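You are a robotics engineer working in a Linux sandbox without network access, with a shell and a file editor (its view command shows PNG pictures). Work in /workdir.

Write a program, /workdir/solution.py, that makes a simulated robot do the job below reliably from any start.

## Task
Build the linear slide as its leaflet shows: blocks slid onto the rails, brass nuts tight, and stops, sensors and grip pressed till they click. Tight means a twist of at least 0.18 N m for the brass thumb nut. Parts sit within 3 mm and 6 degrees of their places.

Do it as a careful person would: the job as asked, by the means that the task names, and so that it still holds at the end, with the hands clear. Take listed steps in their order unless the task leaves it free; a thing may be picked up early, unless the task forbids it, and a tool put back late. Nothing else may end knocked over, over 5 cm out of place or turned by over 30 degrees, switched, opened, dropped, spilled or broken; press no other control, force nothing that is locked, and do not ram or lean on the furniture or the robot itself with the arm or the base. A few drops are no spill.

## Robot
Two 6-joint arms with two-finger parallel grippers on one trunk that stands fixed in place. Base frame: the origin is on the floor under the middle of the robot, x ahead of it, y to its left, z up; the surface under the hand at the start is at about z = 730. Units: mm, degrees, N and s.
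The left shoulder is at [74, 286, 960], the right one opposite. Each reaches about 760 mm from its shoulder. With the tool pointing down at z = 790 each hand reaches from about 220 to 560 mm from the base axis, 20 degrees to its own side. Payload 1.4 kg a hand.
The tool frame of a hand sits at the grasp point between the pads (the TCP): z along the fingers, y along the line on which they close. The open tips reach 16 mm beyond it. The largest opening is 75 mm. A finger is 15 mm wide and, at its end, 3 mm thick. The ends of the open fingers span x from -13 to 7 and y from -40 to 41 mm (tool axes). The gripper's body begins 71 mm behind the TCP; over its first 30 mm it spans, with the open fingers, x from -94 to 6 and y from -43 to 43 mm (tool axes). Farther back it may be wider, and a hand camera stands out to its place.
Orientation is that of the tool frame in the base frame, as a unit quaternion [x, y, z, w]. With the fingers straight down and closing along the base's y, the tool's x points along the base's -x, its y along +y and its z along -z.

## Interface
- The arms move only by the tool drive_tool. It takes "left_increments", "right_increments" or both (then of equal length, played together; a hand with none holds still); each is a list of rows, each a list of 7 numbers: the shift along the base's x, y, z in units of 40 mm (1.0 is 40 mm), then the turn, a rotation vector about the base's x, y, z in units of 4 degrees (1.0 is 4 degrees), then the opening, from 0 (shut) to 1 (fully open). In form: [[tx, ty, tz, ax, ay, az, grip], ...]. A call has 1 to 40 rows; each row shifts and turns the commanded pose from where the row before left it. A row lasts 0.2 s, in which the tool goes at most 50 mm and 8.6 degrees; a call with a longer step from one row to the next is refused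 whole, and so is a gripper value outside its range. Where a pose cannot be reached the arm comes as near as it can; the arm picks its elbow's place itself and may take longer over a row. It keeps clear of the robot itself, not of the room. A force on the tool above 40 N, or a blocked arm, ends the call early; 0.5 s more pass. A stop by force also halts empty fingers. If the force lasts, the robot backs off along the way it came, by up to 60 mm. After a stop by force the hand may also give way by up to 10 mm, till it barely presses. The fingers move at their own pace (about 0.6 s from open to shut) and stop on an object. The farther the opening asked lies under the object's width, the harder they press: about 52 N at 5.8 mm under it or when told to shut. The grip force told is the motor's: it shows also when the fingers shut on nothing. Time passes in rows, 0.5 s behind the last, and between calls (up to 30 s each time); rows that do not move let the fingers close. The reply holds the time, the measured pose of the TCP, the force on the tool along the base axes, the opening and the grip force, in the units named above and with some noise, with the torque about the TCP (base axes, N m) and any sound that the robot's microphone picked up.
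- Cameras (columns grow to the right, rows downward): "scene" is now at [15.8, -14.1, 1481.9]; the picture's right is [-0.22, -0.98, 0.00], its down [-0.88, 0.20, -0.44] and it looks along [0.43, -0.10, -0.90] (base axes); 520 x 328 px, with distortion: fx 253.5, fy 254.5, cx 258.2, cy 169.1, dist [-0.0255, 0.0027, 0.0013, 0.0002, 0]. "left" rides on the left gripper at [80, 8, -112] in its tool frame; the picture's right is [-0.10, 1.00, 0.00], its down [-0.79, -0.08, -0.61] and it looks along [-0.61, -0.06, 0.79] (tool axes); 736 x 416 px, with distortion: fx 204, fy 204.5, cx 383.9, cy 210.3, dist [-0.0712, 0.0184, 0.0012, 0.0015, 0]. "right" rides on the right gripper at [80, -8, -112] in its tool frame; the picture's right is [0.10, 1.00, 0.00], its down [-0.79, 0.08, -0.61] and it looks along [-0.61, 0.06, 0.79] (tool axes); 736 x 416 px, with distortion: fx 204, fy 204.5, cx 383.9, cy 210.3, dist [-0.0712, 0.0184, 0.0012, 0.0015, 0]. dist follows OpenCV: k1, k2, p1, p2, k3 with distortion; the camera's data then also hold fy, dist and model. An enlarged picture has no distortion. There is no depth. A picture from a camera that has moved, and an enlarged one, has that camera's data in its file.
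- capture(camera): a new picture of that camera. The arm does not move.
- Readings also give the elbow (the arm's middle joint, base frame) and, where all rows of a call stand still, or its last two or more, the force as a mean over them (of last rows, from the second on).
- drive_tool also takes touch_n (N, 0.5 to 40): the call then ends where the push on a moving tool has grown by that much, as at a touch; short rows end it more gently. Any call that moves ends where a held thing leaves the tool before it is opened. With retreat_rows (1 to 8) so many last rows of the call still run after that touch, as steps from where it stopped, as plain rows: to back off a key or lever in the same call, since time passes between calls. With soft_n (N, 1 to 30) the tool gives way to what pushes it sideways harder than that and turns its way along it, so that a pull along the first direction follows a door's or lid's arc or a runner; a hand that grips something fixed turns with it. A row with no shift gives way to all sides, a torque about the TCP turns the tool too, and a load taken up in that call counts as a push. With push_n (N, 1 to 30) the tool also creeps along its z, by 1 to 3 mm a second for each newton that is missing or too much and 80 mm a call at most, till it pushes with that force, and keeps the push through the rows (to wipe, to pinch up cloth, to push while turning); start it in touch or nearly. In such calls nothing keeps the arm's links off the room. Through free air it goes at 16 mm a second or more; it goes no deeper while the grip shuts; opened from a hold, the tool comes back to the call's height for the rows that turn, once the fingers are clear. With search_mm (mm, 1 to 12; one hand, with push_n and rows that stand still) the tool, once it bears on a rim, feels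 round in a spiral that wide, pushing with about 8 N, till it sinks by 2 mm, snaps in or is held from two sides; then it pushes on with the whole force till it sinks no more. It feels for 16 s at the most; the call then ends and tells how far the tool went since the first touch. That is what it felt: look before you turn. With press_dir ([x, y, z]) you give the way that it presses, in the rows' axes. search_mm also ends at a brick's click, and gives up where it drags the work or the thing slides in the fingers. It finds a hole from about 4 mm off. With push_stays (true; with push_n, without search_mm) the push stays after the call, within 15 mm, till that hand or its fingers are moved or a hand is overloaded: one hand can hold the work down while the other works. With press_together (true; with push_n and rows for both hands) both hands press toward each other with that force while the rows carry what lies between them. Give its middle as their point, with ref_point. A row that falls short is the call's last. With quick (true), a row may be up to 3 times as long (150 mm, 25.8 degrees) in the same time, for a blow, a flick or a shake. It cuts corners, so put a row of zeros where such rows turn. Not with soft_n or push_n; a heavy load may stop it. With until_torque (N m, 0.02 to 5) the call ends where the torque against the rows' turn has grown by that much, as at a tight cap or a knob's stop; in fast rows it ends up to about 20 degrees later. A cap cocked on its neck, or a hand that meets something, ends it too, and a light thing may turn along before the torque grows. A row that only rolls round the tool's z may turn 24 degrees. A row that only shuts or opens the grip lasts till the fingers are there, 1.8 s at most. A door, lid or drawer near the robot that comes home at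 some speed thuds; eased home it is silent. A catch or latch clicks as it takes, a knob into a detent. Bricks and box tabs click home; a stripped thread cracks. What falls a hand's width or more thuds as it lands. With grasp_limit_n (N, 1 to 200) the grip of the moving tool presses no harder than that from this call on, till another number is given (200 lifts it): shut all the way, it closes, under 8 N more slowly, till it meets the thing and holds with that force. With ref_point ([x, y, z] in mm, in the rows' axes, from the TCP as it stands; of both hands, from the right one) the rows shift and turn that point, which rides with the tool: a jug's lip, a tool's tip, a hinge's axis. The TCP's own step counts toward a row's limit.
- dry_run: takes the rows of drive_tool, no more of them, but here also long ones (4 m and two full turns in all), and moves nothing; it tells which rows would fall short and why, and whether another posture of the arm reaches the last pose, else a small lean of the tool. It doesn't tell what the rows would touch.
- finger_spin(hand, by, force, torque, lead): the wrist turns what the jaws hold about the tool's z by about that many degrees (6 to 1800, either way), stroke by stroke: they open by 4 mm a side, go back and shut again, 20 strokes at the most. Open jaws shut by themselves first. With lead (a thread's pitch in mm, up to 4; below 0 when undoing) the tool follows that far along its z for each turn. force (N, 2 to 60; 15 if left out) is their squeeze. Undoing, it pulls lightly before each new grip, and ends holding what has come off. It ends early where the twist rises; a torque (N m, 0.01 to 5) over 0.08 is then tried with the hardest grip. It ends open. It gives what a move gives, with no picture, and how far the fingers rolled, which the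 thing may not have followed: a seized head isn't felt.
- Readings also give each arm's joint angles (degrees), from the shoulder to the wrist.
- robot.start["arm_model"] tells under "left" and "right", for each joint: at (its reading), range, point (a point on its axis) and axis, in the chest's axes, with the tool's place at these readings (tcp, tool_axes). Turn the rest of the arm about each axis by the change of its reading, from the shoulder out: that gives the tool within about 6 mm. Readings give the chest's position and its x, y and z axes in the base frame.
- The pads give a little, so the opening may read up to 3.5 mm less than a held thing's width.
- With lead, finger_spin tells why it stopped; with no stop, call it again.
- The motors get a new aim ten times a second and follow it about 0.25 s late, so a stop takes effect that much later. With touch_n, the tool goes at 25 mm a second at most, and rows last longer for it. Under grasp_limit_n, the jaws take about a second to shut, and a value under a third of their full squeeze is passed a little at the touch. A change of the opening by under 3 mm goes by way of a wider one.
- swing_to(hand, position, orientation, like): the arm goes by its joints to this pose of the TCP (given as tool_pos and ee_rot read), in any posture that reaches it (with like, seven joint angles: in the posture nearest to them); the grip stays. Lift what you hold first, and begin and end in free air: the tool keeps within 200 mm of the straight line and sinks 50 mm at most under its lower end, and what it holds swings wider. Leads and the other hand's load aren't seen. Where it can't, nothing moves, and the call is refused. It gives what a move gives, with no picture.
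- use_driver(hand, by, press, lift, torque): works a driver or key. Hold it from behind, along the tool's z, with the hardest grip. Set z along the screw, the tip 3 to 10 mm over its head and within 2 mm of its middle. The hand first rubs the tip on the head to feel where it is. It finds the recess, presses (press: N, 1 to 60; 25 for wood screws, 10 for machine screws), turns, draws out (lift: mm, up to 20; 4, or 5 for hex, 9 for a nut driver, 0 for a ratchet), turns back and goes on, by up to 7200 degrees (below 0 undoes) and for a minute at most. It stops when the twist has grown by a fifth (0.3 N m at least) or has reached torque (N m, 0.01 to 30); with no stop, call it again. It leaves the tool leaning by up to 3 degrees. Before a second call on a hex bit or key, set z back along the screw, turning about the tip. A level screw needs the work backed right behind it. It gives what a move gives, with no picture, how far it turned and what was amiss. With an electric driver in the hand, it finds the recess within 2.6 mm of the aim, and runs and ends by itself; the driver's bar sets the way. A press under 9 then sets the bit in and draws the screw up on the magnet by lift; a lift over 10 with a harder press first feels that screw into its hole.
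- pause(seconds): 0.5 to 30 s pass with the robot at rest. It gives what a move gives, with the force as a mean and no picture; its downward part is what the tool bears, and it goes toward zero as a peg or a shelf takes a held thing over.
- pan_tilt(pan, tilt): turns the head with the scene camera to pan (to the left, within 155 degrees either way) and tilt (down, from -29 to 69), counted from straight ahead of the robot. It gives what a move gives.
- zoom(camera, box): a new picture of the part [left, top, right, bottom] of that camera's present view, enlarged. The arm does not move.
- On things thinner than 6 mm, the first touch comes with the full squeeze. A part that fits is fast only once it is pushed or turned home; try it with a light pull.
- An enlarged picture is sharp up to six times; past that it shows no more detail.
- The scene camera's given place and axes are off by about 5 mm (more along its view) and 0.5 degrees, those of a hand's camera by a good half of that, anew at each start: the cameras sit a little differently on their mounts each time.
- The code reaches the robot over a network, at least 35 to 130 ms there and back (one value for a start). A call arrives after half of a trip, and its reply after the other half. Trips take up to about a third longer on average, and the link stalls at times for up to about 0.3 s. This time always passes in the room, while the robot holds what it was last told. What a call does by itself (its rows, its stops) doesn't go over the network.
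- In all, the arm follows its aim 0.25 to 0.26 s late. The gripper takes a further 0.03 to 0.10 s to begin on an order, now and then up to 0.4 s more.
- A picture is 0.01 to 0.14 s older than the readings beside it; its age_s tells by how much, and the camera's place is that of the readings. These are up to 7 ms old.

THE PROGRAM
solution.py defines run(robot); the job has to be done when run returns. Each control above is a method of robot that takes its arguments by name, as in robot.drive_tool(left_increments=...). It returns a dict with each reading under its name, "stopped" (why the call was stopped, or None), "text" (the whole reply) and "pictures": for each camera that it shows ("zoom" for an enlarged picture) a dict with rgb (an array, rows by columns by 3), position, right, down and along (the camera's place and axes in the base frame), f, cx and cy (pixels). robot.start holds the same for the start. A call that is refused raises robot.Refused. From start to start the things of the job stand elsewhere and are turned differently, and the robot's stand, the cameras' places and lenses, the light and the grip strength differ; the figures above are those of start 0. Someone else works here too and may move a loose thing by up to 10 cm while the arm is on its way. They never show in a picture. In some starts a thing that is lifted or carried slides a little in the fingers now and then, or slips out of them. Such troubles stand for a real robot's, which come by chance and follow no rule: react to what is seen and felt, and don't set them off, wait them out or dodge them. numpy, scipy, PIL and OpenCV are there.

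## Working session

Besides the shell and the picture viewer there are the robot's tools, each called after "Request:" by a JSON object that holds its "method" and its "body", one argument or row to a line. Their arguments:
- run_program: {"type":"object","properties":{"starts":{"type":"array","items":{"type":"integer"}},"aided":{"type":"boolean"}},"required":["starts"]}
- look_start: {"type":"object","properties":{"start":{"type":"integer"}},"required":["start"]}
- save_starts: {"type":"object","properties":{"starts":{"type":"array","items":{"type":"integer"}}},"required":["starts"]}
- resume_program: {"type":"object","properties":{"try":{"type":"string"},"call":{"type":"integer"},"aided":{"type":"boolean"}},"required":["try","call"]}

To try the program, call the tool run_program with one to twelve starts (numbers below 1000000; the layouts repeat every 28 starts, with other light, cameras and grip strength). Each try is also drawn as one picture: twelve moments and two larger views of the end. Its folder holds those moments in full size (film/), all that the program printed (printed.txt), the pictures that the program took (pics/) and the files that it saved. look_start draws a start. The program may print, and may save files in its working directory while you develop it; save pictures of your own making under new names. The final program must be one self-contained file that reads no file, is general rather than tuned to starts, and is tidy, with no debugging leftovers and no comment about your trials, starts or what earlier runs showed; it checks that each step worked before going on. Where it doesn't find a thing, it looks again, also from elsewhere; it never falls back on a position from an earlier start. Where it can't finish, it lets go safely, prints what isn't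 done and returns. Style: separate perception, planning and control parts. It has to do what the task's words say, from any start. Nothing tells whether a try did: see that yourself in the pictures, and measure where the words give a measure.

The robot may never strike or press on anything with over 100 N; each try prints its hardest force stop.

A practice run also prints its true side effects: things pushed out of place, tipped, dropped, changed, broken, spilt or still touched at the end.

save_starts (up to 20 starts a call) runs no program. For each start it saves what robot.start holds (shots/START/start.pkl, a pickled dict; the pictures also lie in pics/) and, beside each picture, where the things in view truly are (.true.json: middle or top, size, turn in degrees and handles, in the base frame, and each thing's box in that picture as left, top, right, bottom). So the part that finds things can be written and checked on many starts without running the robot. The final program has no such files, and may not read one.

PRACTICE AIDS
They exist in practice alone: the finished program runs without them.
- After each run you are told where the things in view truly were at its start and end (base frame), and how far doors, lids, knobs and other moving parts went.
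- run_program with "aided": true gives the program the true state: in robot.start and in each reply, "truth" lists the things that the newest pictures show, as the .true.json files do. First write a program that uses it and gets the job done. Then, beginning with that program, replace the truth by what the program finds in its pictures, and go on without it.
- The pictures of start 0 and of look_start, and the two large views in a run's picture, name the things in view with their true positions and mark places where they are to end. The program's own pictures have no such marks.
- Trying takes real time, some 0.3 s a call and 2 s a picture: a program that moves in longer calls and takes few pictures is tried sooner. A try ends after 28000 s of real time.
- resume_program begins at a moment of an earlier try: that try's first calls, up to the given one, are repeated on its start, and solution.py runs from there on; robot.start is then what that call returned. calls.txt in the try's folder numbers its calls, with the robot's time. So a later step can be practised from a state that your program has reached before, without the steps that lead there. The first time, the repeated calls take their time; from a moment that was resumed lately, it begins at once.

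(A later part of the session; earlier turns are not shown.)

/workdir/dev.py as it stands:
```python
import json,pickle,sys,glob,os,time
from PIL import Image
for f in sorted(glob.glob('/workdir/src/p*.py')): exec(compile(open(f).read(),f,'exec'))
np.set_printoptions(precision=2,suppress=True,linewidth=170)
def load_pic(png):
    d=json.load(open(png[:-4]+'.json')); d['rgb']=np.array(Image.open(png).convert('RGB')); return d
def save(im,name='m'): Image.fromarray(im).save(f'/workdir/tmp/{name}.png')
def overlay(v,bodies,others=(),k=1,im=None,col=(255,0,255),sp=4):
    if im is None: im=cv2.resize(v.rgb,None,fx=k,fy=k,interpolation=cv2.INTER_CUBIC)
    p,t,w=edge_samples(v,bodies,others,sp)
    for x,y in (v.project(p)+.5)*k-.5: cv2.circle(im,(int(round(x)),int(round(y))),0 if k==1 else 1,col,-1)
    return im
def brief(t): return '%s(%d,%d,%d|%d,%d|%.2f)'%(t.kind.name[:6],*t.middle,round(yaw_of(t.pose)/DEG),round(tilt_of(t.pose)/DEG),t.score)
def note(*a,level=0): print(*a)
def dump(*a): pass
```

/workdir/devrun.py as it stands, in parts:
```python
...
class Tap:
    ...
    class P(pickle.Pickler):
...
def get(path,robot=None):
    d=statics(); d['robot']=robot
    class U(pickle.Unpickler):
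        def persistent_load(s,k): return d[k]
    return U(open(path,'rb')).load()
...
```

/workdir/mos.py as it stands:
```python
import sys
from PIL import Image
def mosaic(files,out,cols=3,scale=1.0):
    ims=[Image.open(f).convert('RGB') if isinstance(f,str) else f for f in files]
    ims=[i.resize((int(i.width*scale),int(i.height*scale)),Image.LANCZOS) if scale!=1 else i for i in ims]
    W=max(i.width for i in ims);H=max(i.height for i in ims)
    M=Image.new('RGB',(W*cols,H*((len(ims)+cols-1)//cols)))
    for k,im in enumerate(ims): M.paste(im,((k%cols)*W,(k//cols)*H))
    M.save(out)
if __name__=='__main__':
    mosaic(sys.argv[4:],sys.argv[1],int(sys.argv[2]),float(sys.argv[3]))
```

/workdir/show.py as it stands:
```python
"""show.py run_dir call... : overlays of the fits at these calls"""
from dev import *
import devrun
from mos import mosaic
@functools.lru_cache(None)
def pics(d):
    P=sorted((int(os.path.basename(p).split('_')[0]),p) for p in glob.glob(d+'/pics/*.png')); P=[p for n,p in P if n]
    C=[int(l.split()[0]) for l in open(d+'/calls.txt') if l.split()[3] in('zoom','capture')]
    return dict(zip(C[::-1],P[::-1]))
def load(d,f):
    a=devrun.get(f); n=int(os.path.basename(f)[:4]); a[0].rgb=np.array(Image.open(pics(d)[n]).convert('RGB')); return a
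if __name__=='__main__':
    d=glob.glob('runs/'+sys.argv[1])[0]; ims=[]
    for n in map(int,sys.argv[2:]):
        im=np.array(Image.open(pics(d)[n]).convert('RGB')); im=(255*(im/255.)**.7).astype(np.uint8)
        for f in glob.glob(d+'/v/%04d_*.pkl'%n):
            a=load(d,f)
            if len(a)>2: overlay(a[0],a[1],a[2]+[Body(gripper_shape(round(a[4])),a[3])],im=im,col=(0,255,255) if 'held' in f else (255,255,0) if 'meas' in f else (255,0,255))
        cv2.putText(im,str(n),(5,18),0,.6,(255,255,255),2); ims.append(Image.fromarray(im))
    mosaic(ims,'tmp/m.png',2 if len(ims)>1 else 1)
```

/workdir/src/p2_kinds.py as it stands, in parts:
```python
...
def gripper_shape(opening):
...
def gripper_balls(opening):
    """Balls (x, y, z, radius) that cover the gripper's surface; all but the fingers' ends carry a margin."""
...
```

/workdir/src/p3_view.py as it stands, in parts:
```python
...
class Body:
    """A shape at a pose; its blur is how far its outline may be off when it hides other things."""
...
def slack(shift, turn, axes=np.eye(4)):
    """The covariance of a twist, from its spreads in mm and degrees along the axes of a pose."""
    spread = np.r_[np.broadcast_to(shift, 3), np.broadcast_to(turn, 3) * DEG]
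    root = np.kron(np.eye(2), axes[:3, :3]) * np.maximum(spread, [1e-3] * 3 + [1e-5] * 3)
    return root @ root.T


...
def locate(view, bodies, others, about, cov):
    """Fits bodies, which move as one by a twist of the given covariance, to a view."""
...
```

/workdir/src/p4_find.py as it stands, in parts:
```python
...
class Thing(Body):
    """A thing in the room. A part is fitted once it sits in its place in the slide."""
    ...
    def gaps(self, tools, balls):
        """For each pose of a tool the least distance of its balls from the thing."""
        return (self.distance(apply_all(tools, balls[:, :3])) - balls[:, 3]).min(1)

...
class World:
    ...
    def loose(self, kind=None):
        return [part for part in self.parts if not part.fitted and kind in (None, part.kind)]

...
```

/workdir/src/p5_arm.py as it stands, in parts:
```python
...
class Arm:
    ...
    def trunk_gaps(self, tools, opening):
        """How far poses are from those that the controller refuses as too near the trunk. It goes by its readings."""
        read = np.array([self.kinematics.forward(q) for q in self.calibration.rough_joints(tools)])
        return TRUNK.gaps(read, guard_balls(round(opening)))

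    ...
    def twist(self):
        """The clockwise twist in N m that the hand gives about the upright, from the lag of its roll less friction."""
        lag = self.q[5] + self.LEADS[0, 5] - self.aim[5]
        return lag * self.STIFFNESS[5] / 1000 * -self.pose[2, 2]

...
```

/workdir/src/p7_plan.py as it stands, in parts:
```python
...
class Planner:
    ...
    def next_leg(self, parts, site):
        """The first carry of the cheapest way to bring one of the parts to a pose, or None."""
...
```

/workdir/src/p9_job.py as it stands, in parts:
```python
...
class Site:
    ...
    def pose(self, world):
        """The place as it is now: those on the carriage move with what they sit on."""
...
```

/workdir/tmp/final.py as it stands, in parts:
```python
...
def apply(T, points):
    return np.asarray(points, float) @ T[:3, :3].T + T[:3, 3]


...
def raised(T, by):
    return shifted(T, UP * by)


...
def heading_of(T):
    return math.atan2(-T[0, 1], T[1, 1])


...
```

```bash
cd /workdir; export OMP_NUM_THREADS=1; ./L 024_start10 1842 1882 'see|settle|shove|pushed' | cut -c1-100;  ./L 024_start10 2044 2060 'settle|shove|pushed' | cut -c1-100; ./L 024_start10 270 300 'LEG|block \[|settle|shove|pushed|STOPPED|down' | cut -c1-300; ./T 024_start10 292 298; cat > c15.py <<'EOF'
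from dev import *
import devrun
j=devrun.get(sys.argv[1]);P=j.hands.planner;w=j.world
st=[s for s in j.steps if not s.done][0];site=[s for s in st.sites if not s.filled][0]
leg=P.next_leg(w.loose(site.kind),site.pose(w))
print([brief(p) for p in w.loose(site.kind)])
if leg: T=leg.start@leg.grasp;print(leg.arm.hand,leg.cost,leg.taking,leg.hold.rough,heading_of(T)/DEG,-math.asin(T[2,0])/DEG,leg.arm.trunk_gaps(T[None],40))
EOF
python c15.py runs/024_start10/v/state1842.pkl
```

```text
1842 2652 see bed 7 0.91 239 [-0.75 -0.4 0.3] [-0.0 0.0 -0.0] chi 1
1842 2652 see table 2 0.92 67 [-0.12 -0.2 -0.0] [0. -0.0 0.1] chi 0
1846 2688 see yellow sensor 1 0.99 187 [-0.2 -1.69 0.7] [-0.0 0.1 -0.9] chi 1
1851 2696 settle [-3.25 2.22 -8.6] 4
1852 2696 see yellow sensor 1 0.99 187 [-1.9 0.08 -0.4] [-0.1 0.0 0.2] chi 1
1857 2705 settle [-4.13 3.56 -23.8] 4
1858 2707 shove [0.85 10.14 -21.6]
1859 2708 pushed [28.45 44.26 -0.] tip z 38.14
1862 2711 see yellow sensor 1 1.00 173 [-0.12 -3.3 0.5] [-0.0 0.0 -0.0] chi 1
1866 2745 see yellow sensor 1 0.99 189 [-1.15 -0.1 0.1] [-0.0 0.0 0.1] chi 1
1871 2752 settle [-1.06 1.97 -9.1] 4
1872 2752 see yellow sensor 1 0.99 188 [0.59 0.3 -0.4] [-0.1 0. 0.1] chi 0
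1877 2762 settle [-0.87 1.42 -28.7] 4
1878 2764 shove [6.24 8.88 -25.4]
1879 2765 pushed [22.84 34.22 0.0] tip z 43.21
1882 2768 see yellow sensor 1 0.99 161 [-6.98 -11.7 0.9] [-0.0 0.1 -0.2] chi 20
2050 3249 settle [0.8 0.98 1.53] 2
2054 3253 settle [1.17 -0.44 1.3] 3
2055 3255 shove [-4.65 0.54 1.8]
2056 3257 shove [-0.48 0.17 3.9]
2057 3258 shove [-2.82 1.7 2.52]
2057 3258 pushed [1.68 -0.91 0.0] tip z 12.89
2060 3261 TROUBLE the yellow sensor did not go where it was pushed
271 342 block [-100.64 -35.53 15.7] 1.25
274 345 block [-100.51 -35.58 15.5] 1.09
275 347 settle [0.55 0.92 -0.0] 1
276 347 block [-100.66 -35.56 15.5] 1.24
277 348 settle [0.56 0. 0.77] 1
278 350 shove [-1.99 -6.7 -1.18]
279 352 shove [-1.84 -2.13 -2.2]
280 354 shove [-2.04 -1.93 -2.7]
280 354 pushed [0.01 -2.25 0.1] tip z 19.18
281 354 block [-32.92 -36.13 15.9] 0.18
283 355 block [-32.95 -36.19 15.9] 0.53
285 357 block [-28.73 -36.1 15.95] 0.82
288 360 block [-28.4 -36.14 15.93] 0.62
288 360 SITE block [28.2 -36. 16.]
288 360 LEG block(239,-254,740|112,0|0.96) right site cost 1.4 hold [0. 0. 14.] y head -68 89 lean 5 5 [362.93 -103.63 744.]
295 372 settle [-1.07 0.71 1.5] 2
298 375 STOPPED stopped in row 5 (right hand): the force on the tool passed its limit at 40 N (the readings are from after the stop); the commanded pose is now the measured one [0.13 3.9 0.81 -5.4 -0.7 -0.1]
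299 376 SITE block [28.2 -36. 16.]
299 376 LEG block(239,-254,741|-68,0|0.96) right site cost 4.1 hold [0. 0. 33.] None head 67 44 lean 10 10 [362.93 -103.63 744.]
294 371 follow r run [0.64 6.04 2.35 -7.36 -0.14 0] miss [0.16 -0.67 0 0 0 0.13]
295 372 trim r [0 0 0 -0.41 0.39 0.53] [0 0 0 0.27 0 -0.18] [0 0 0 0 0 0]
['yellow(167,197,742|118,0|0.86)']
left 17.033460984711656 7.708383303879909 True -16.996607248640057 -35.000000005875236 [14.06]
```

```bash
cd /workdir; export OMP_NUM_THREADS=1; awk -F'[| ]' '$2>=293 && $2<=300' runs/024_start10/log.txt | cut -c1-260; sed -n 295,300p runs/024_start10/calls.txt | cut -c1-200; python show.py 024_start10 296
```

```text
0|293 369   see block 1 0.98 413 [-0.93 -0.09  0.96] [ 0.01 -0.01  0.27] chi 1
2|294 371    > right joints allow a turn about the tool's z of: [40.0, -160.0]
1|294 371 follow r run [ 0.64  6.04  2.35 -7.36 -0.14  0.  ] miss [ 0.16 -0.67 -0.   -0.    0.02  0.13] lead [ 0.35  1.36  0.76 -0.76 -0.72 -0.01] q [  3.99   2.08  60.58 -63.91  -3.3  -69.49] 12.00 True None
2|295 372    > right joints allow a turn about the tool's z of: [40.0, -170.0]
1|295 372 trim r [ 0.    0.    0.   -0.41  0.39  0.53] [ 0.05 -0.   -0.01  0.27  0.07 -0.18] [ 0.  0.  0. -0.  0.  0.]
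0|295 372  settle [-1.07  0.71  1.51] 2
0|296 372   see block 1 0.97 409 [0.51 0.11 0.99] [-0.05 -0.06 -0.1 ] chi 2
2|297 374    > right joints allow a turn about the tool's z of: [30.0, -160.0] / stops so far: 1, the hardest at 40 N / stopped in row 5 (right hand): the force on the tool passed its limit at 40 N (the readings are from after the stop); the commanded pose is 
2|298 375    > stops so far: 1, the hardest at 40 N
1|298 375 RESYNC True [ 0.09 -0.02 -0.04 -0.13  0.11 -0.02]
0|298 375 STOPPED stopped in row 5 (right hand): the force on the tool passed its limit at 40 N (the readings are from after the stop); the commanded pose is now the measured one [ 0.13  3.9   0.81 -5.44 -0.78 -0.11]
0|298 375 TROUBLE stopped in row 5 (right hand): the force on the tool passed its limit at 40 N (the readings are from after the stop); the commanded pose is now the measured one
2|299 376    > right joints allow a turn about the tool's z of: [40.0, -180.0] / stops so far: 1, the hardest at 40 N
1|299 376 follow r run [ 0.   -9.9  -3.64 13.5   0.    0.  ] miss [-0.1   0.67 -0.15  0.11 -0.01 -0.02] lead [ 0.03 -1.73 -0.98  0.82 -0.   -0.01] q [  4.21  -2.6   59.08 -58.32  -2.39 -69.29] 20 False None
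0|299 376 SITE block [ 28.2 -36.   16. ]
0|299 376 LEG block(239,-254,741|-68,0|0.96) right site cost 4.1 hold [ 0.  0. 33.] None head 67 44 lean 10 10 [ 362.93 -103.63  744.  ]
2|300 378    > right joints allow a turn about the tool's z of: [40.0, -180.0] / stops so far: 1, the hardest at 40 N
1|300 378 route 0.8 z 818
295 372.4 s drive_tool
296 372.4 s zoom
297 373.9 s drive_tool
298 374.7 s swing_to
299 376.3 s drive_tool
300 378.1 s drive_tool
```

View /workdir/tmp/m.png

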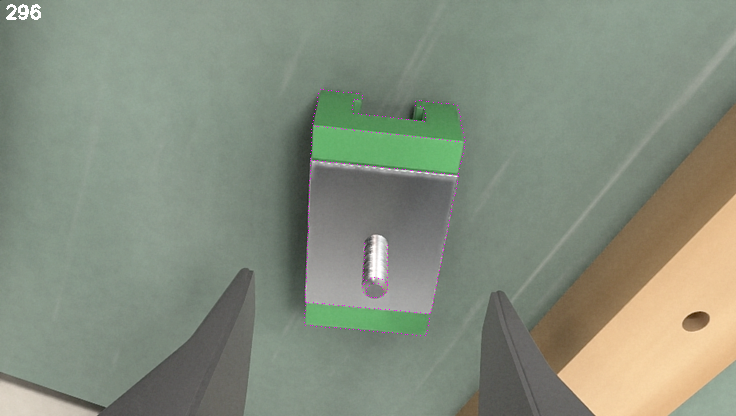

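```bash
cd /workdir; export OMP_NUM_THREADS=1; cat > c16.py <<'EOF'
from show import *
d='runs/024_start10';j=devrun.get(d+'/v/state0288.pkl');w=j.world
v,things,others,tool,width=load(d,d+'/v/0296_see.pkl')
f=locate(v,[w.holder],[Body(gripper_shape(round(width)),tool)],w.holder.middle,slack((6,6,.2),(.1,.1,1)));print(f.support,f.twist[:3],width,brief(w.holder),brief(things[0]))
h2=Thing(HOLDER,f.motion@w.holder.pose)
for dz in (0,10,20,25,30,35,39): T=raised(tool,-dz);print(dz,apply(T,TIP)[2]-730,w.holder.gaps(T[None],gripper_balls(round(width))),h2.gaps(T[None],gripper_balls(round(width))),[(brief(t),t.gaps(T[None],gripper_balls(round(width)))) for t in w.loose() if t.kind is not BLOCK and t.gaps(T[None],gripper_balls(round(width)))<15])
EOF
python c16.py; ./L 024_start10 288 296 'see' | cut -c1-100; ./L 024_start10 375 500 'LEG|held|dipped|sunk| in |HEARD' | cut -c1-110 | head -32
```

```text
1.0000000000000004 [ 0.71 -0.4   0.09] 51.8 holder(324,-259,742|89,0|0.99) block(239,-254,742|-68,0|1.00)
0 46.63451146623743 [43.01] [43.51] []
10 36.63451146623743 [38.91] [39.49] []
20 26.634511466237427 [35.36] [35.98] []
25 21.634511466237427 [33.82] [34.46] []
30 16.634511466237427 [32.4] [33.03] []
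35 11.634511466237427 [30.72] [31.4] []
39 7.634511466237427 [29.54] [30.2] []
288 360 see bed 3 0.94 873 [0.25 0.1 0.5] [0.0 0.0 0.0] chi 3
293 369 see block 1 0.98 413 [-0.93 -0.0 0.9] [0.0 -0.0 0.2] chi 1
296 372 see block 1 0.97 409 [0.51 0.1 0.9] [-0.0 -0.0 -0.1] chi 2
376 467 LEG stop(542,-105,759|0,0|0.93) right site cost 0.9 hold [0. 0. 32.5] y head 15 59 lean 25 25 [437.36 
396 497 held stop 0.96 92 [0.31 -0.0 -0.1] [-0.1 0.5 0.0]
398 498 held stop 0.94 85 [0. -0.03 0.0] [0.0 0.0 -0.0]
404 506 dipped [0.2 -0.16 -0.07]
412 516 sunk [1.05 0.49 20.7] 0
413 516 held stop 0.96 84 [0. 0.01 -0.0] [0.0 -0.0 -0.0]
413 516 in [2.37 1.76 22.5] [-0.6 0.0 0.0]
416 519 held stop 0.96 89 [0.06 -0.0 -0.0] [0.0 0.0 -0.0]
418 520 held stop 0.94 85 [-0.02 -0.0 0.0] [0.0 -0.0 -0.0]
428 533 dipped [0.39 0.33 -0.0]
436 542 sunk [0.71 0.42 21.0] 0
437 542 held stop 0.97 84 [-0.06 0.0 0.0] [0.0 0.0 -0.0]
437 542 in [1.35 1.75 22.5] [-0.6 0.3 0.0]
440 545 held stop 0.96 88 [0.05 -0. -0.0] [0.0 0.0 -0.0]
442 546 held stop 0.98 86 [0. 0.01 0.0] [0.0 0.0 -0.0]
450 557 dipped [-0.06 0.67 -0.3]
458 567 sunk [2.31 2.69 20.9] 0
459 567 held stop 0.94 85 [0. -0. -0.01] [-0.0 -0.0 0.0]
459 567 in [3.54 4.59 22.5] [-0.3 0.1 0.1]
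462 570 held stop 0.96 87 [0.02 0. 0.] [-0.0 -0.1 0.0]
464 571 held stop 0.95 87 [0.04 0. -0.0] [-0.0 0.1 0.0]
469 577 dipped [0.79 0.13 0.4]
477 587 sunk [0.37 -0.24 21.5] 0
478 587 held stop 0.95 84 [-0.08 0.0 0.0] [0.1 -0.0 -0.0]
478 587 in [1.29 0.62 22.5] [-0.7 0.3 0.]
481 590 held stop 0.97 89 [0.06 -0.0 -0.0] [-0.0 0.0 0.]
483 591 held stop 0.95 85 [-0. -0.01 -0.] [-0.0 0. 0.0]
485 594 dipped [-0.56 -0.42 -0.1]
493 604 sunk [-0.27 -0.16 20.8] 0
494 604 held stop 0.94 85 [-0.07 0.0 0.1] [0.0 -0.0 -0.0]
494 604 in [0.49 0.79 22.3] [-0.4 0.4 0.0]
499 612 held stop 0.94 88 [-0.02 0.0 0.1] [-0.0 -0. 0.0]
```

```bash
cd /workdir && ls && wc -l src/*.py && cat solution.py && cat devrun.py && cat build.py
```

```text
L
N
T
__pycache__
b10.py
build.py
c1.py
c10.py
c11.py
c12.py
c13.py
c14.py
c15.py
c16.py
c2.py
c3.py
c4.py
c5.py
c6.py
c7.py
c8.py
c9.py
crop.py
dev.py
devrun.py
e1.py
e2.py
e3.py
e4.py
e5.py
ed.py
exp.py
fitdims.py
mos.py
old
pics
plot.py
runs
shots
show.py
sol_dev.py
sol_nut.py
sol_nut2.py
solution.py
src
start0
tmp
why.py
   205 src/p0_head.py
   133 src/p1_shapes.py
   212 src/p2_kinds.py
   262 src/p3_view.py
   390 src/p4_find.py
   344 src/p5_arm.py
   227 src/p6_eyes.py
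   291 src/p7_plan.py
   299 src/p8_skills.py
   302 src/p9_job.py
  2665 total
import sys; sys.path.insert(0,'/workdir')
import dev,devrun,os
def again(p,r):
    job=devrun.get(p,r)
    for a,b in zip(job.steps,dev.leaflet()):
        for s,t in zip(a.sites,b.sites): s.place,s.depth=t.place,t.depth
    job.run()
def run(robot):
    f='/workdir/tmp/resume.txt'
    if os.path.exists('/workdir/tmp/fast'):
        dev.Hands.run_down=dev.Hands.tighten=lambda s,nut:None
    if robot.start['time']>0 and os.path.exists(f):
        p=open(f).read().strip(); devrun.go(robot,lambda r:again(p,r),int(p[-8:-4]))
    else: devrun.go(robot,dev.run)
"""dev wrapper: logs to a file, numbers the calls, saves states and views"""
import dev,pickle,time,traceback,os,io
import numpy as np
from PIL import Image
class Tap:
    def __init__(s,robot,n0=0): s._r=robot; s.start=robot.start; s.Refused=robot.Refused; s.n=n0; s.t=0; s.last=None
    def __getattr__(s,name):
        f=getattr(s._r,name)
        def g(**k):
            s.n+=1; r=f(**k); s.t=r.get('time',s.t); s.last=r
            if 'truth' in r and r['truth']: s.truth=r['truth']
            if name not in('zoom','capture','dry_run'):
                extra=[l for l in r['text'].split('\n') if l and not l.startswith(('left_','right_','time','chest','head','truth'))]
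                if extra: dev.note('   >',' / '.join(extra)[:300],level=2)
            return r
        return g
def fmt(a): return ' '.join('%.2f'%x if isinstance(x,float) else str(x) for x in a)
def statics():
    d={}
    for k in (dev.ROBOT,dev.BED,dev.HOLDER,*dev.PART_KINDS):
        d['k'+k.name]=k; d['s'+k.name]=k.shape
        for i,h in enumerate(k.holds): d['h%s%d'%(k.name,i)]=h
    return d
def put(obj,path):
    ids={id(v):k for k,v in statics().items()}
    class P(pickle.Pickler):
        def persistent_id(s,o): return 'robot' if isinstance(o,Tap) else ids.get(id(o))
    with open(path,'wb') as f: P(f).dump(obj)
def get(path,robot=None):
    d=statics(); d['robot']=robot
    class U(pickle.Unpickler):
        def persistent_load(s,k): return d[k]
    return U(open(path,'rb')).load()
def go(robot,main,n0=0):
    tap=Tap(robot,n0); log=open('log.txt','w'); t0=time.time(); os.makedirs('v',exist_ok=True)
    def note(*a,level=0): log.write('%d|%d %.0f %s\n'%(level,tap.n,tap.t,fmt(a))); log.flush()
    def dump(tag,*a):
        if tag=='state': put(a[0],'v/state%04d.pkl'%tap.n); return
        view=a[0]; keep=view._slopes,view.rgb; view._slopes={}
        if tag=='survey': Image.fromarray(view.rgb).save('v/survey%04d.png'%tap.n)
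        view.rgb=None
        put(a,'v/%04d_%s.pkl'%(tap.n,tag)); view._slopes,view.rgb=keep
    dev.note,dev.dump=note,dump
    try: main(tap)
    except Exception: s=traceback.format_exc(); note(s); print(s[-700:])
    print('calls',tap.n,'sim %.0f real %.0f'%(tap.t,time.time()-t0))
import glob,sys
out=''.join(l for f in sorted(glob.glob('/workdir/src/p*.py')) for l in open(f) if not l.rstrip().endswith('# dev'))
p=sys.argv[1] if len(sys.argv)>1 else '/workdir/tmp/final.py'
open(p,'w').write(out); compile(out,p,'exec')
print(p,len(out.splitlines()),'lines; too long:',[i+1 for i,l in enumerate(out.splitlines()) if len(l)>120])
```

```bash
cd /workdir && cat src/p9_job.py
```

```text
# ---------------------------------------------------------------------------------------------------
# The job
# ---------------------------------------------------------------------------------------------------

CLICKING = (STOP, GRIP, BLUE, YELLOW)


class Site:
    """The place of a part in the bed's frame, and how far the part is lowered onto what holds it there."""

    def __init__(self, kind, x, y, z, depth):
        self.kind, self.place, self.depth = kind, np.array([x, y, z]), depth
        self.empty()

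    def empty(self):
        self.part, self.filled, self.clicked, self.tight = None, False, False, False

    def pose(self, world):
        """The place as it is now: those on the carriage move with what they sit on."""
        at = world.bed.pose @ pose(self.place)
        under = world.fitted({TABLE: BLOCK, NUT: BLOCK, GRIP: TABLE}.get(self.kind, BED))
        if self.kind is NUT:
            under = [min(under, key=lambda block: apart(block.pose, at))]
        if under:
            at[:2, 3] = np.mean([part.middle[:2] for part in under], 0)
        return at

    def in_line(self, world, block, reach):
        """Whether a block stands, within a reach of the bed's middle, so that it can be pushed to this site."""
        at = inv(world.bed.pose) @ block.pose
        yaw, outward = wrap(yaw_of(at), math.pi), math.copysign(1, self.place[0])
        x, aside = at[0, 3] * outward, abs(at[1, 3] - outward * 28 * yaw - self.place[1])
        return -10 < x < reach and aside < (4.5 if x < NOSE_X else 2.2) and max(abs(yaw), tilt_of(at)) < 6 * DEG


class Step:
    def __init__(self, name, *sites):
        self.name, self.sites, self.kind, self.done = name, sites, sites[0].kind, False

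    def give_up(self, part):
        for site in self.sites:
            if site.part is part:
                site.empty()


def leaflet():
    """The steps of the leaflet in their order."""
    table, stop = BED_TOP + RIDE + BLOCK_HEIGHT, BED_TOP + RAIL_HEIGHT - PIN_LENGTH
    return [Step("rails", *(Site(RAIL, 0, b * RAIL_Y, BED_TOP, 11) for b in SIGNS)),
            Step("blocks", *(Site(BLOCK, a * BLOCK_X, b * RAIL_Y, BED_TOP + RIDE, 0) for a, b in CORNERS)),
            Step("stops", *(Site(STOP, a * STOP_X, b * RAIL_Y, stop, PIN_LENGTH) for a, b in CORNERS)),
            Step("table", Site(TABLE, 0, 0, table, 20)),
            Step("nuts", *(Site(NUT, a * BLOCK_X, b * RAIL_Y, table + 13.6, 6.4) for a, b in CORNERS)),
            Step("grip", Site(GRIP, 0, 0, table + 23.5, 12.5)),
            Step("sensors", Site(BLUE, -50, 73, BED_TOP, 8), Site(YELLOW, 50, 73, BED_TOP, 8)),
            Step("scale bar", Site(BAR, 0, -73, BED_TOP, 11))]


class Job:
    def __init__(self, robot):
        self.robot, self.world = robot, World()
        self.eyes = Eyes(robot, self.world)
        self.hands = Hands(robot, self.world, self.eyes)
        self.steps = leaflet()

    def take_stock(self):
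        """Finds the bed and the parts, and lets each hand take its bearings."""
        world, eyes, hands = self.world, self.eyes, self.hands
        for arm in hands.arms:
            hands.park(arm)
        unsure = [arm for arm in hands.arms if not eyes.find_fingers(arm)]
        for pan, tilt in ((0, 58), (0, 48), (20, 58), (-20, 58)):
            if world.bed is None:
                eyes.survey(pan, tilt)
        required(world.bed, "find the bed")
        for arm in hands.arms:
            for x, y, z, lean in ((280, 230, 900, -15), (330, 150, 920, 0), (380, 200, 880, 15)):
                hands.travel(arm, pose((x, y * arm.side, z), tool_rotation(0, lean * DEG)))
                if arm in unsure and eyes.find_fingers(arm):
                    unsure.remove(arm)
                if eyes.orient(arm):
                    break
            else:
                raise Trouble(f"the {arm.hand} hand's camera does not find the work")
            eyes.search(arm, eyes.look(arm))

    def look_for(self, kind):
        """Looks for missing parts of a kind from the head, and then from both hands along the mat."""
        world, hands = self.world, self.hands
        for arm in hands.arms:
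            hands.park(arm)
        self.eyes.survey()
        for (x, y, lean), arm in itertools.product(((280, 230, -15), (280, 40, -15), (420, 330, 20), (400, 60, 10)),
                                                   hands.arms):
            if world.missing(kind):
                hands.travel(arm, pose((x, y * arm.side, 890), tool_rotation(0, lean * DEG)), FULL_OPENING)
                self.eyes.search(arm, self.eyes.look(arm))

    def look_again(self, part):
        """Forgets a part that is not where it should be, and looks for it."""
        arm = self.hands.working
        self.world.parts.remove(part)
        self.eyes.search(arm, self.eyes.look(arm, np.r_[part.middle[:2], MAT_Z + 10], 260))
        if self.world.missing(part.kind):
            self.look_for(part.kind)

    def bring(self, site):
        """Carries a part to its site, or on a leg of its way there."""
        world, hands, eyes = self.world, self.hands, self.eyes
        if not world.loose(site.kind):
            self.look_for(site.kind)
        parts = required(world.loose(site.kind), f"find a {site.kind.name}")
        parts = [part for part in parts if world.bed.covers(part.middle)] or parts
        goal = site.pose(world)
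        if site.kind is BLOCK:
            site.part = next((part for part in parts if site.in_line(world, part, NOSE_X)), None)
            if site.part is not None:
                return
            goal = world.bed.pose @ pose((math.copysign(ENTRY_X, site.place[0]), site.place[1], BED_TOP))
        leg = hands.planner.next_leg(parts, goal)
        if (leg is None or leg.taking > RAKE_COST) and self.free_up(parts):
            return
        if leg is None:
            self.look_for(site.kind)
            raise Trouble(f"found no way to bring the {site.kind.name} to its place")
        arm, part, turn = leg.arm, leg.part, inv(goal) @ leg.end
        note("LEG", brief(part), arm.hand, leg.role, "cost %.1f" % leg.cost, "hold", leg.hold.centre, leg.hold.axis, "head %.0f %.0f lean %.0f %.0f" % (*[heading_of(T @ leg.grasp) / DEG for T in (leg.start, leg.end)], *[-math.asin((T @ leg.grasp)[2, 0]) / DEG for T in (leg.start, leg.end)]), leg.end[:3, 3])  # dev
        hands.pick(leg)
        if leg.role == "holder":
            hole = inv(world.holder.pose) @ leg.end
            hands.insert(arm, lambda: world.holder.pose @ hole, PIN_LENGTH, eyes.see_holder)
            hands.let_go(arm)
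            part.pose = world.holder.pose @ hole
        elif leg.role == "ground" or site.kind is BLOCK:
            hands.set_down(arm, leg.end, fine=leg.role == "site")
        else:
            bearings = eyes.see_runners if site.kind in (TABLE, NUT) else eyes.see_slide
            hands.insert(arm, lambda: site.pose(world) @ turn, site.depth, bearings)
            site.clicked = site.kind in CLICKING and hands.click(arm)
            hands.let_go(arm)
            part.pose = site.pose(world)
        if leg.role == "site":
            site.part = part

    def free_up(self, parts):
        """Rakes one of the parts, all of which are hard to take where they lie; tells whether it could."""
        for part in sorted(parts, key=lambda part: -part.middle[0]):
            shift = self.hands.planner.rake(part)
            note("RAKE", brief(part), shift)  # dev
            if shift is not None:
                self.hands.push(part, shift, *RAKE, lambda arm: self.eyes.spot(arm, part))
                return True
        return False

    def slide_on(self, site):
        """Pushes a block along its rail, from the rail's end, to its place."""
        world, eyes, block = self.world, self.eyes, site.part

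        def see(arm):
            view = eyes.look(arm, block.middle, 150)
            eyes.see_runners(arm, view)
            ride = np.interp(abs(world.along(block)), (NOSE_X - 35, NOSE_X + 3), (RIDE, 0))
            block.pose = raised(block.pose, MAT_Z + BED_TOP + ride - block.pose[2, 3])
            seen = eyes.measure(arm, view, block, slack((6, 2, 0.2), (0.5, 1, 4), world.bed.pose))
            block.pose = block.pose if seen is None else seen
            note(" block", (inv(world.bed.pose) @ block.pose)[:3, 3], wrap(yaw_of(inv(world.bed.pose) @ block.pose), math.pi) / DEG)  # dev
            return seen is not None and site.in_line(world, block, ENTRY_X + 15)

        for _ in range(5):
            x = world.along(block)
            entering = abs(x) > ENTRY_X - 28
            goal = math.copysign(ENTRY_X - 44, x) if entering else site.place[0]
            if abs(goal - x) > 0.6:
                self.hands.push(block, world.bed.pose[:3, 0] * (goal - x), 0, (11 if entering else 5.5,), see, not entering)
            if abs(site.place[0] - world.along(block)) < 15:
                block.pose = world.bed.pose @ pose((world.along(block), *site.place[1:]))
                return
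            if abs(world.along(block)) > NOSE_X:
                break
        raise Lost(block, "does not run onto its rail")

    def check_seat(self, site):
        """Looks whether a part is down in its place, and presses it home if it is not or has not clicked."""
        part = site.part
        for presses_left in (2, 1, 0):
            height = self.eyes.height_of(self.hands.working, part)
            if height is None and site.clicked:
                return
            if height is None:
                raise Lost(part, "is not in its place")
            if height < (2.5 if site.clicked else 1.5 if site.kind not in CLICKING else -9 if presses_left else 0.6):
                return
            if presses_left:
                site.clicked = self.hands.press_home(part, height)
        raise Lost(part, "does not go home")

    def fasten(self, site):
        """Does what a part needs once it has been brought to its site, and checks that it sits there."""
        part = site.part
        if part.kind is BLOCK:
            self.slide_on(site)
        elif part.kind is NUT:
            part.fitted = True
            self.hands.run_down(part)
        else:
            self.check_seat(site)
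        site.filled = part.fitted = True

    def fit(self, site):
        if site.part is None:
            dump("state", self)  # dev
            note("SITE", site.kind.name, site.place)  # dev
            self.bring(site)
        if site.part is not None:
            self.fasten(site)

    def line_up(self):
        """Pushes on those blocks that stand short of their places, or were pushed back by their neighbours."""
        sites = [site for step in self.steps for site in step.sites if site.kind is BLOCK]
        for attempt in range(8):
            site = max(sites, key=lambda site: abs(self.world.along(site.part)))
            if abs(self.world.along(site.part)) < BLOCK_X + 0.8 + attempt / 15:
                break
            self.slide_on(site)

    def tighten(self, sites):
        self.hands.square_up()
        for site in sites:
            if not site.tight:
                self.hands.tighten(site.part)
                site.tight = True

    def advance(self, step):
        """Does the next thing that a step of the leaflet needs."""
        sites = sorted(step.sites, key=lambda site: -apply(self.world.bed.pose, site.place) @ (1, 0.01, 0))
        empty = [site for site in sites if not site.filled]
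        if empty:
            if step.kind is TABLE and empty[0].part is None:
                self.line_up()
            self.fit(empty[0])
            return
        dump("state", self)  # dev
        if step.kind is BLOCK:
            self.line_up()
        elif step.kind is NUT:
            self.tighten(sites)
        elif step.kind is GRIP:
            self.hands.square_up()
        step.done = True

    def work_through(self, step):
        """Carries out a step, and picks up again after troubles."""
        lost, troubles = None, 0
        self.hands.planner.mishaps.clear()
        for _ in range(12 * len(step.sites) + 8):
            try:
                if lost is not None:
                    part, lost = lost, None
                    self.look_again(part)
                self.advance(step)
            except Trouble as trouble:
                note("TROUBLE", trouble)  # dev
                troubles += 1
                if troubles > 5 + 2 * len(step.sites):
                    raise
                if troubles > 1 or not isinstance(trouble, Lost):
                    self.hands.planner.avoid(self.hands.working)
                if isinstance(trouble, Lost):
                    lost = trouble.part
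                    step.give_up(lost)
                with contextlib.suppress(Stopped):
                    self.hands.stand_clear()
            if step.done:
                return
        raise Trouble(f"made no headway with the {step.name}")

    def build(self):
        if self.world.bed is None:
            self.take_stock()
        for step in self.steps:
            if not step.done:
                self.work_through(step)

    def withdraw(self):
        self.hands.stand_clear()
        for arm in self.hands.arms:
            self.hands.park(arm)

    def run(self):
        for action in (self.build, self.withdraw):
            try:
                action()
            except (Trouble, self.robot.Refused) as trouble:
                print("Stopped:", trouble)
        undone = [step.name for step in self.steps if not step.done]
        print("Not done: " + ", ".join(undone) if undone else "The slide is built.")


def run(robot):
    Job(robot).run()
```

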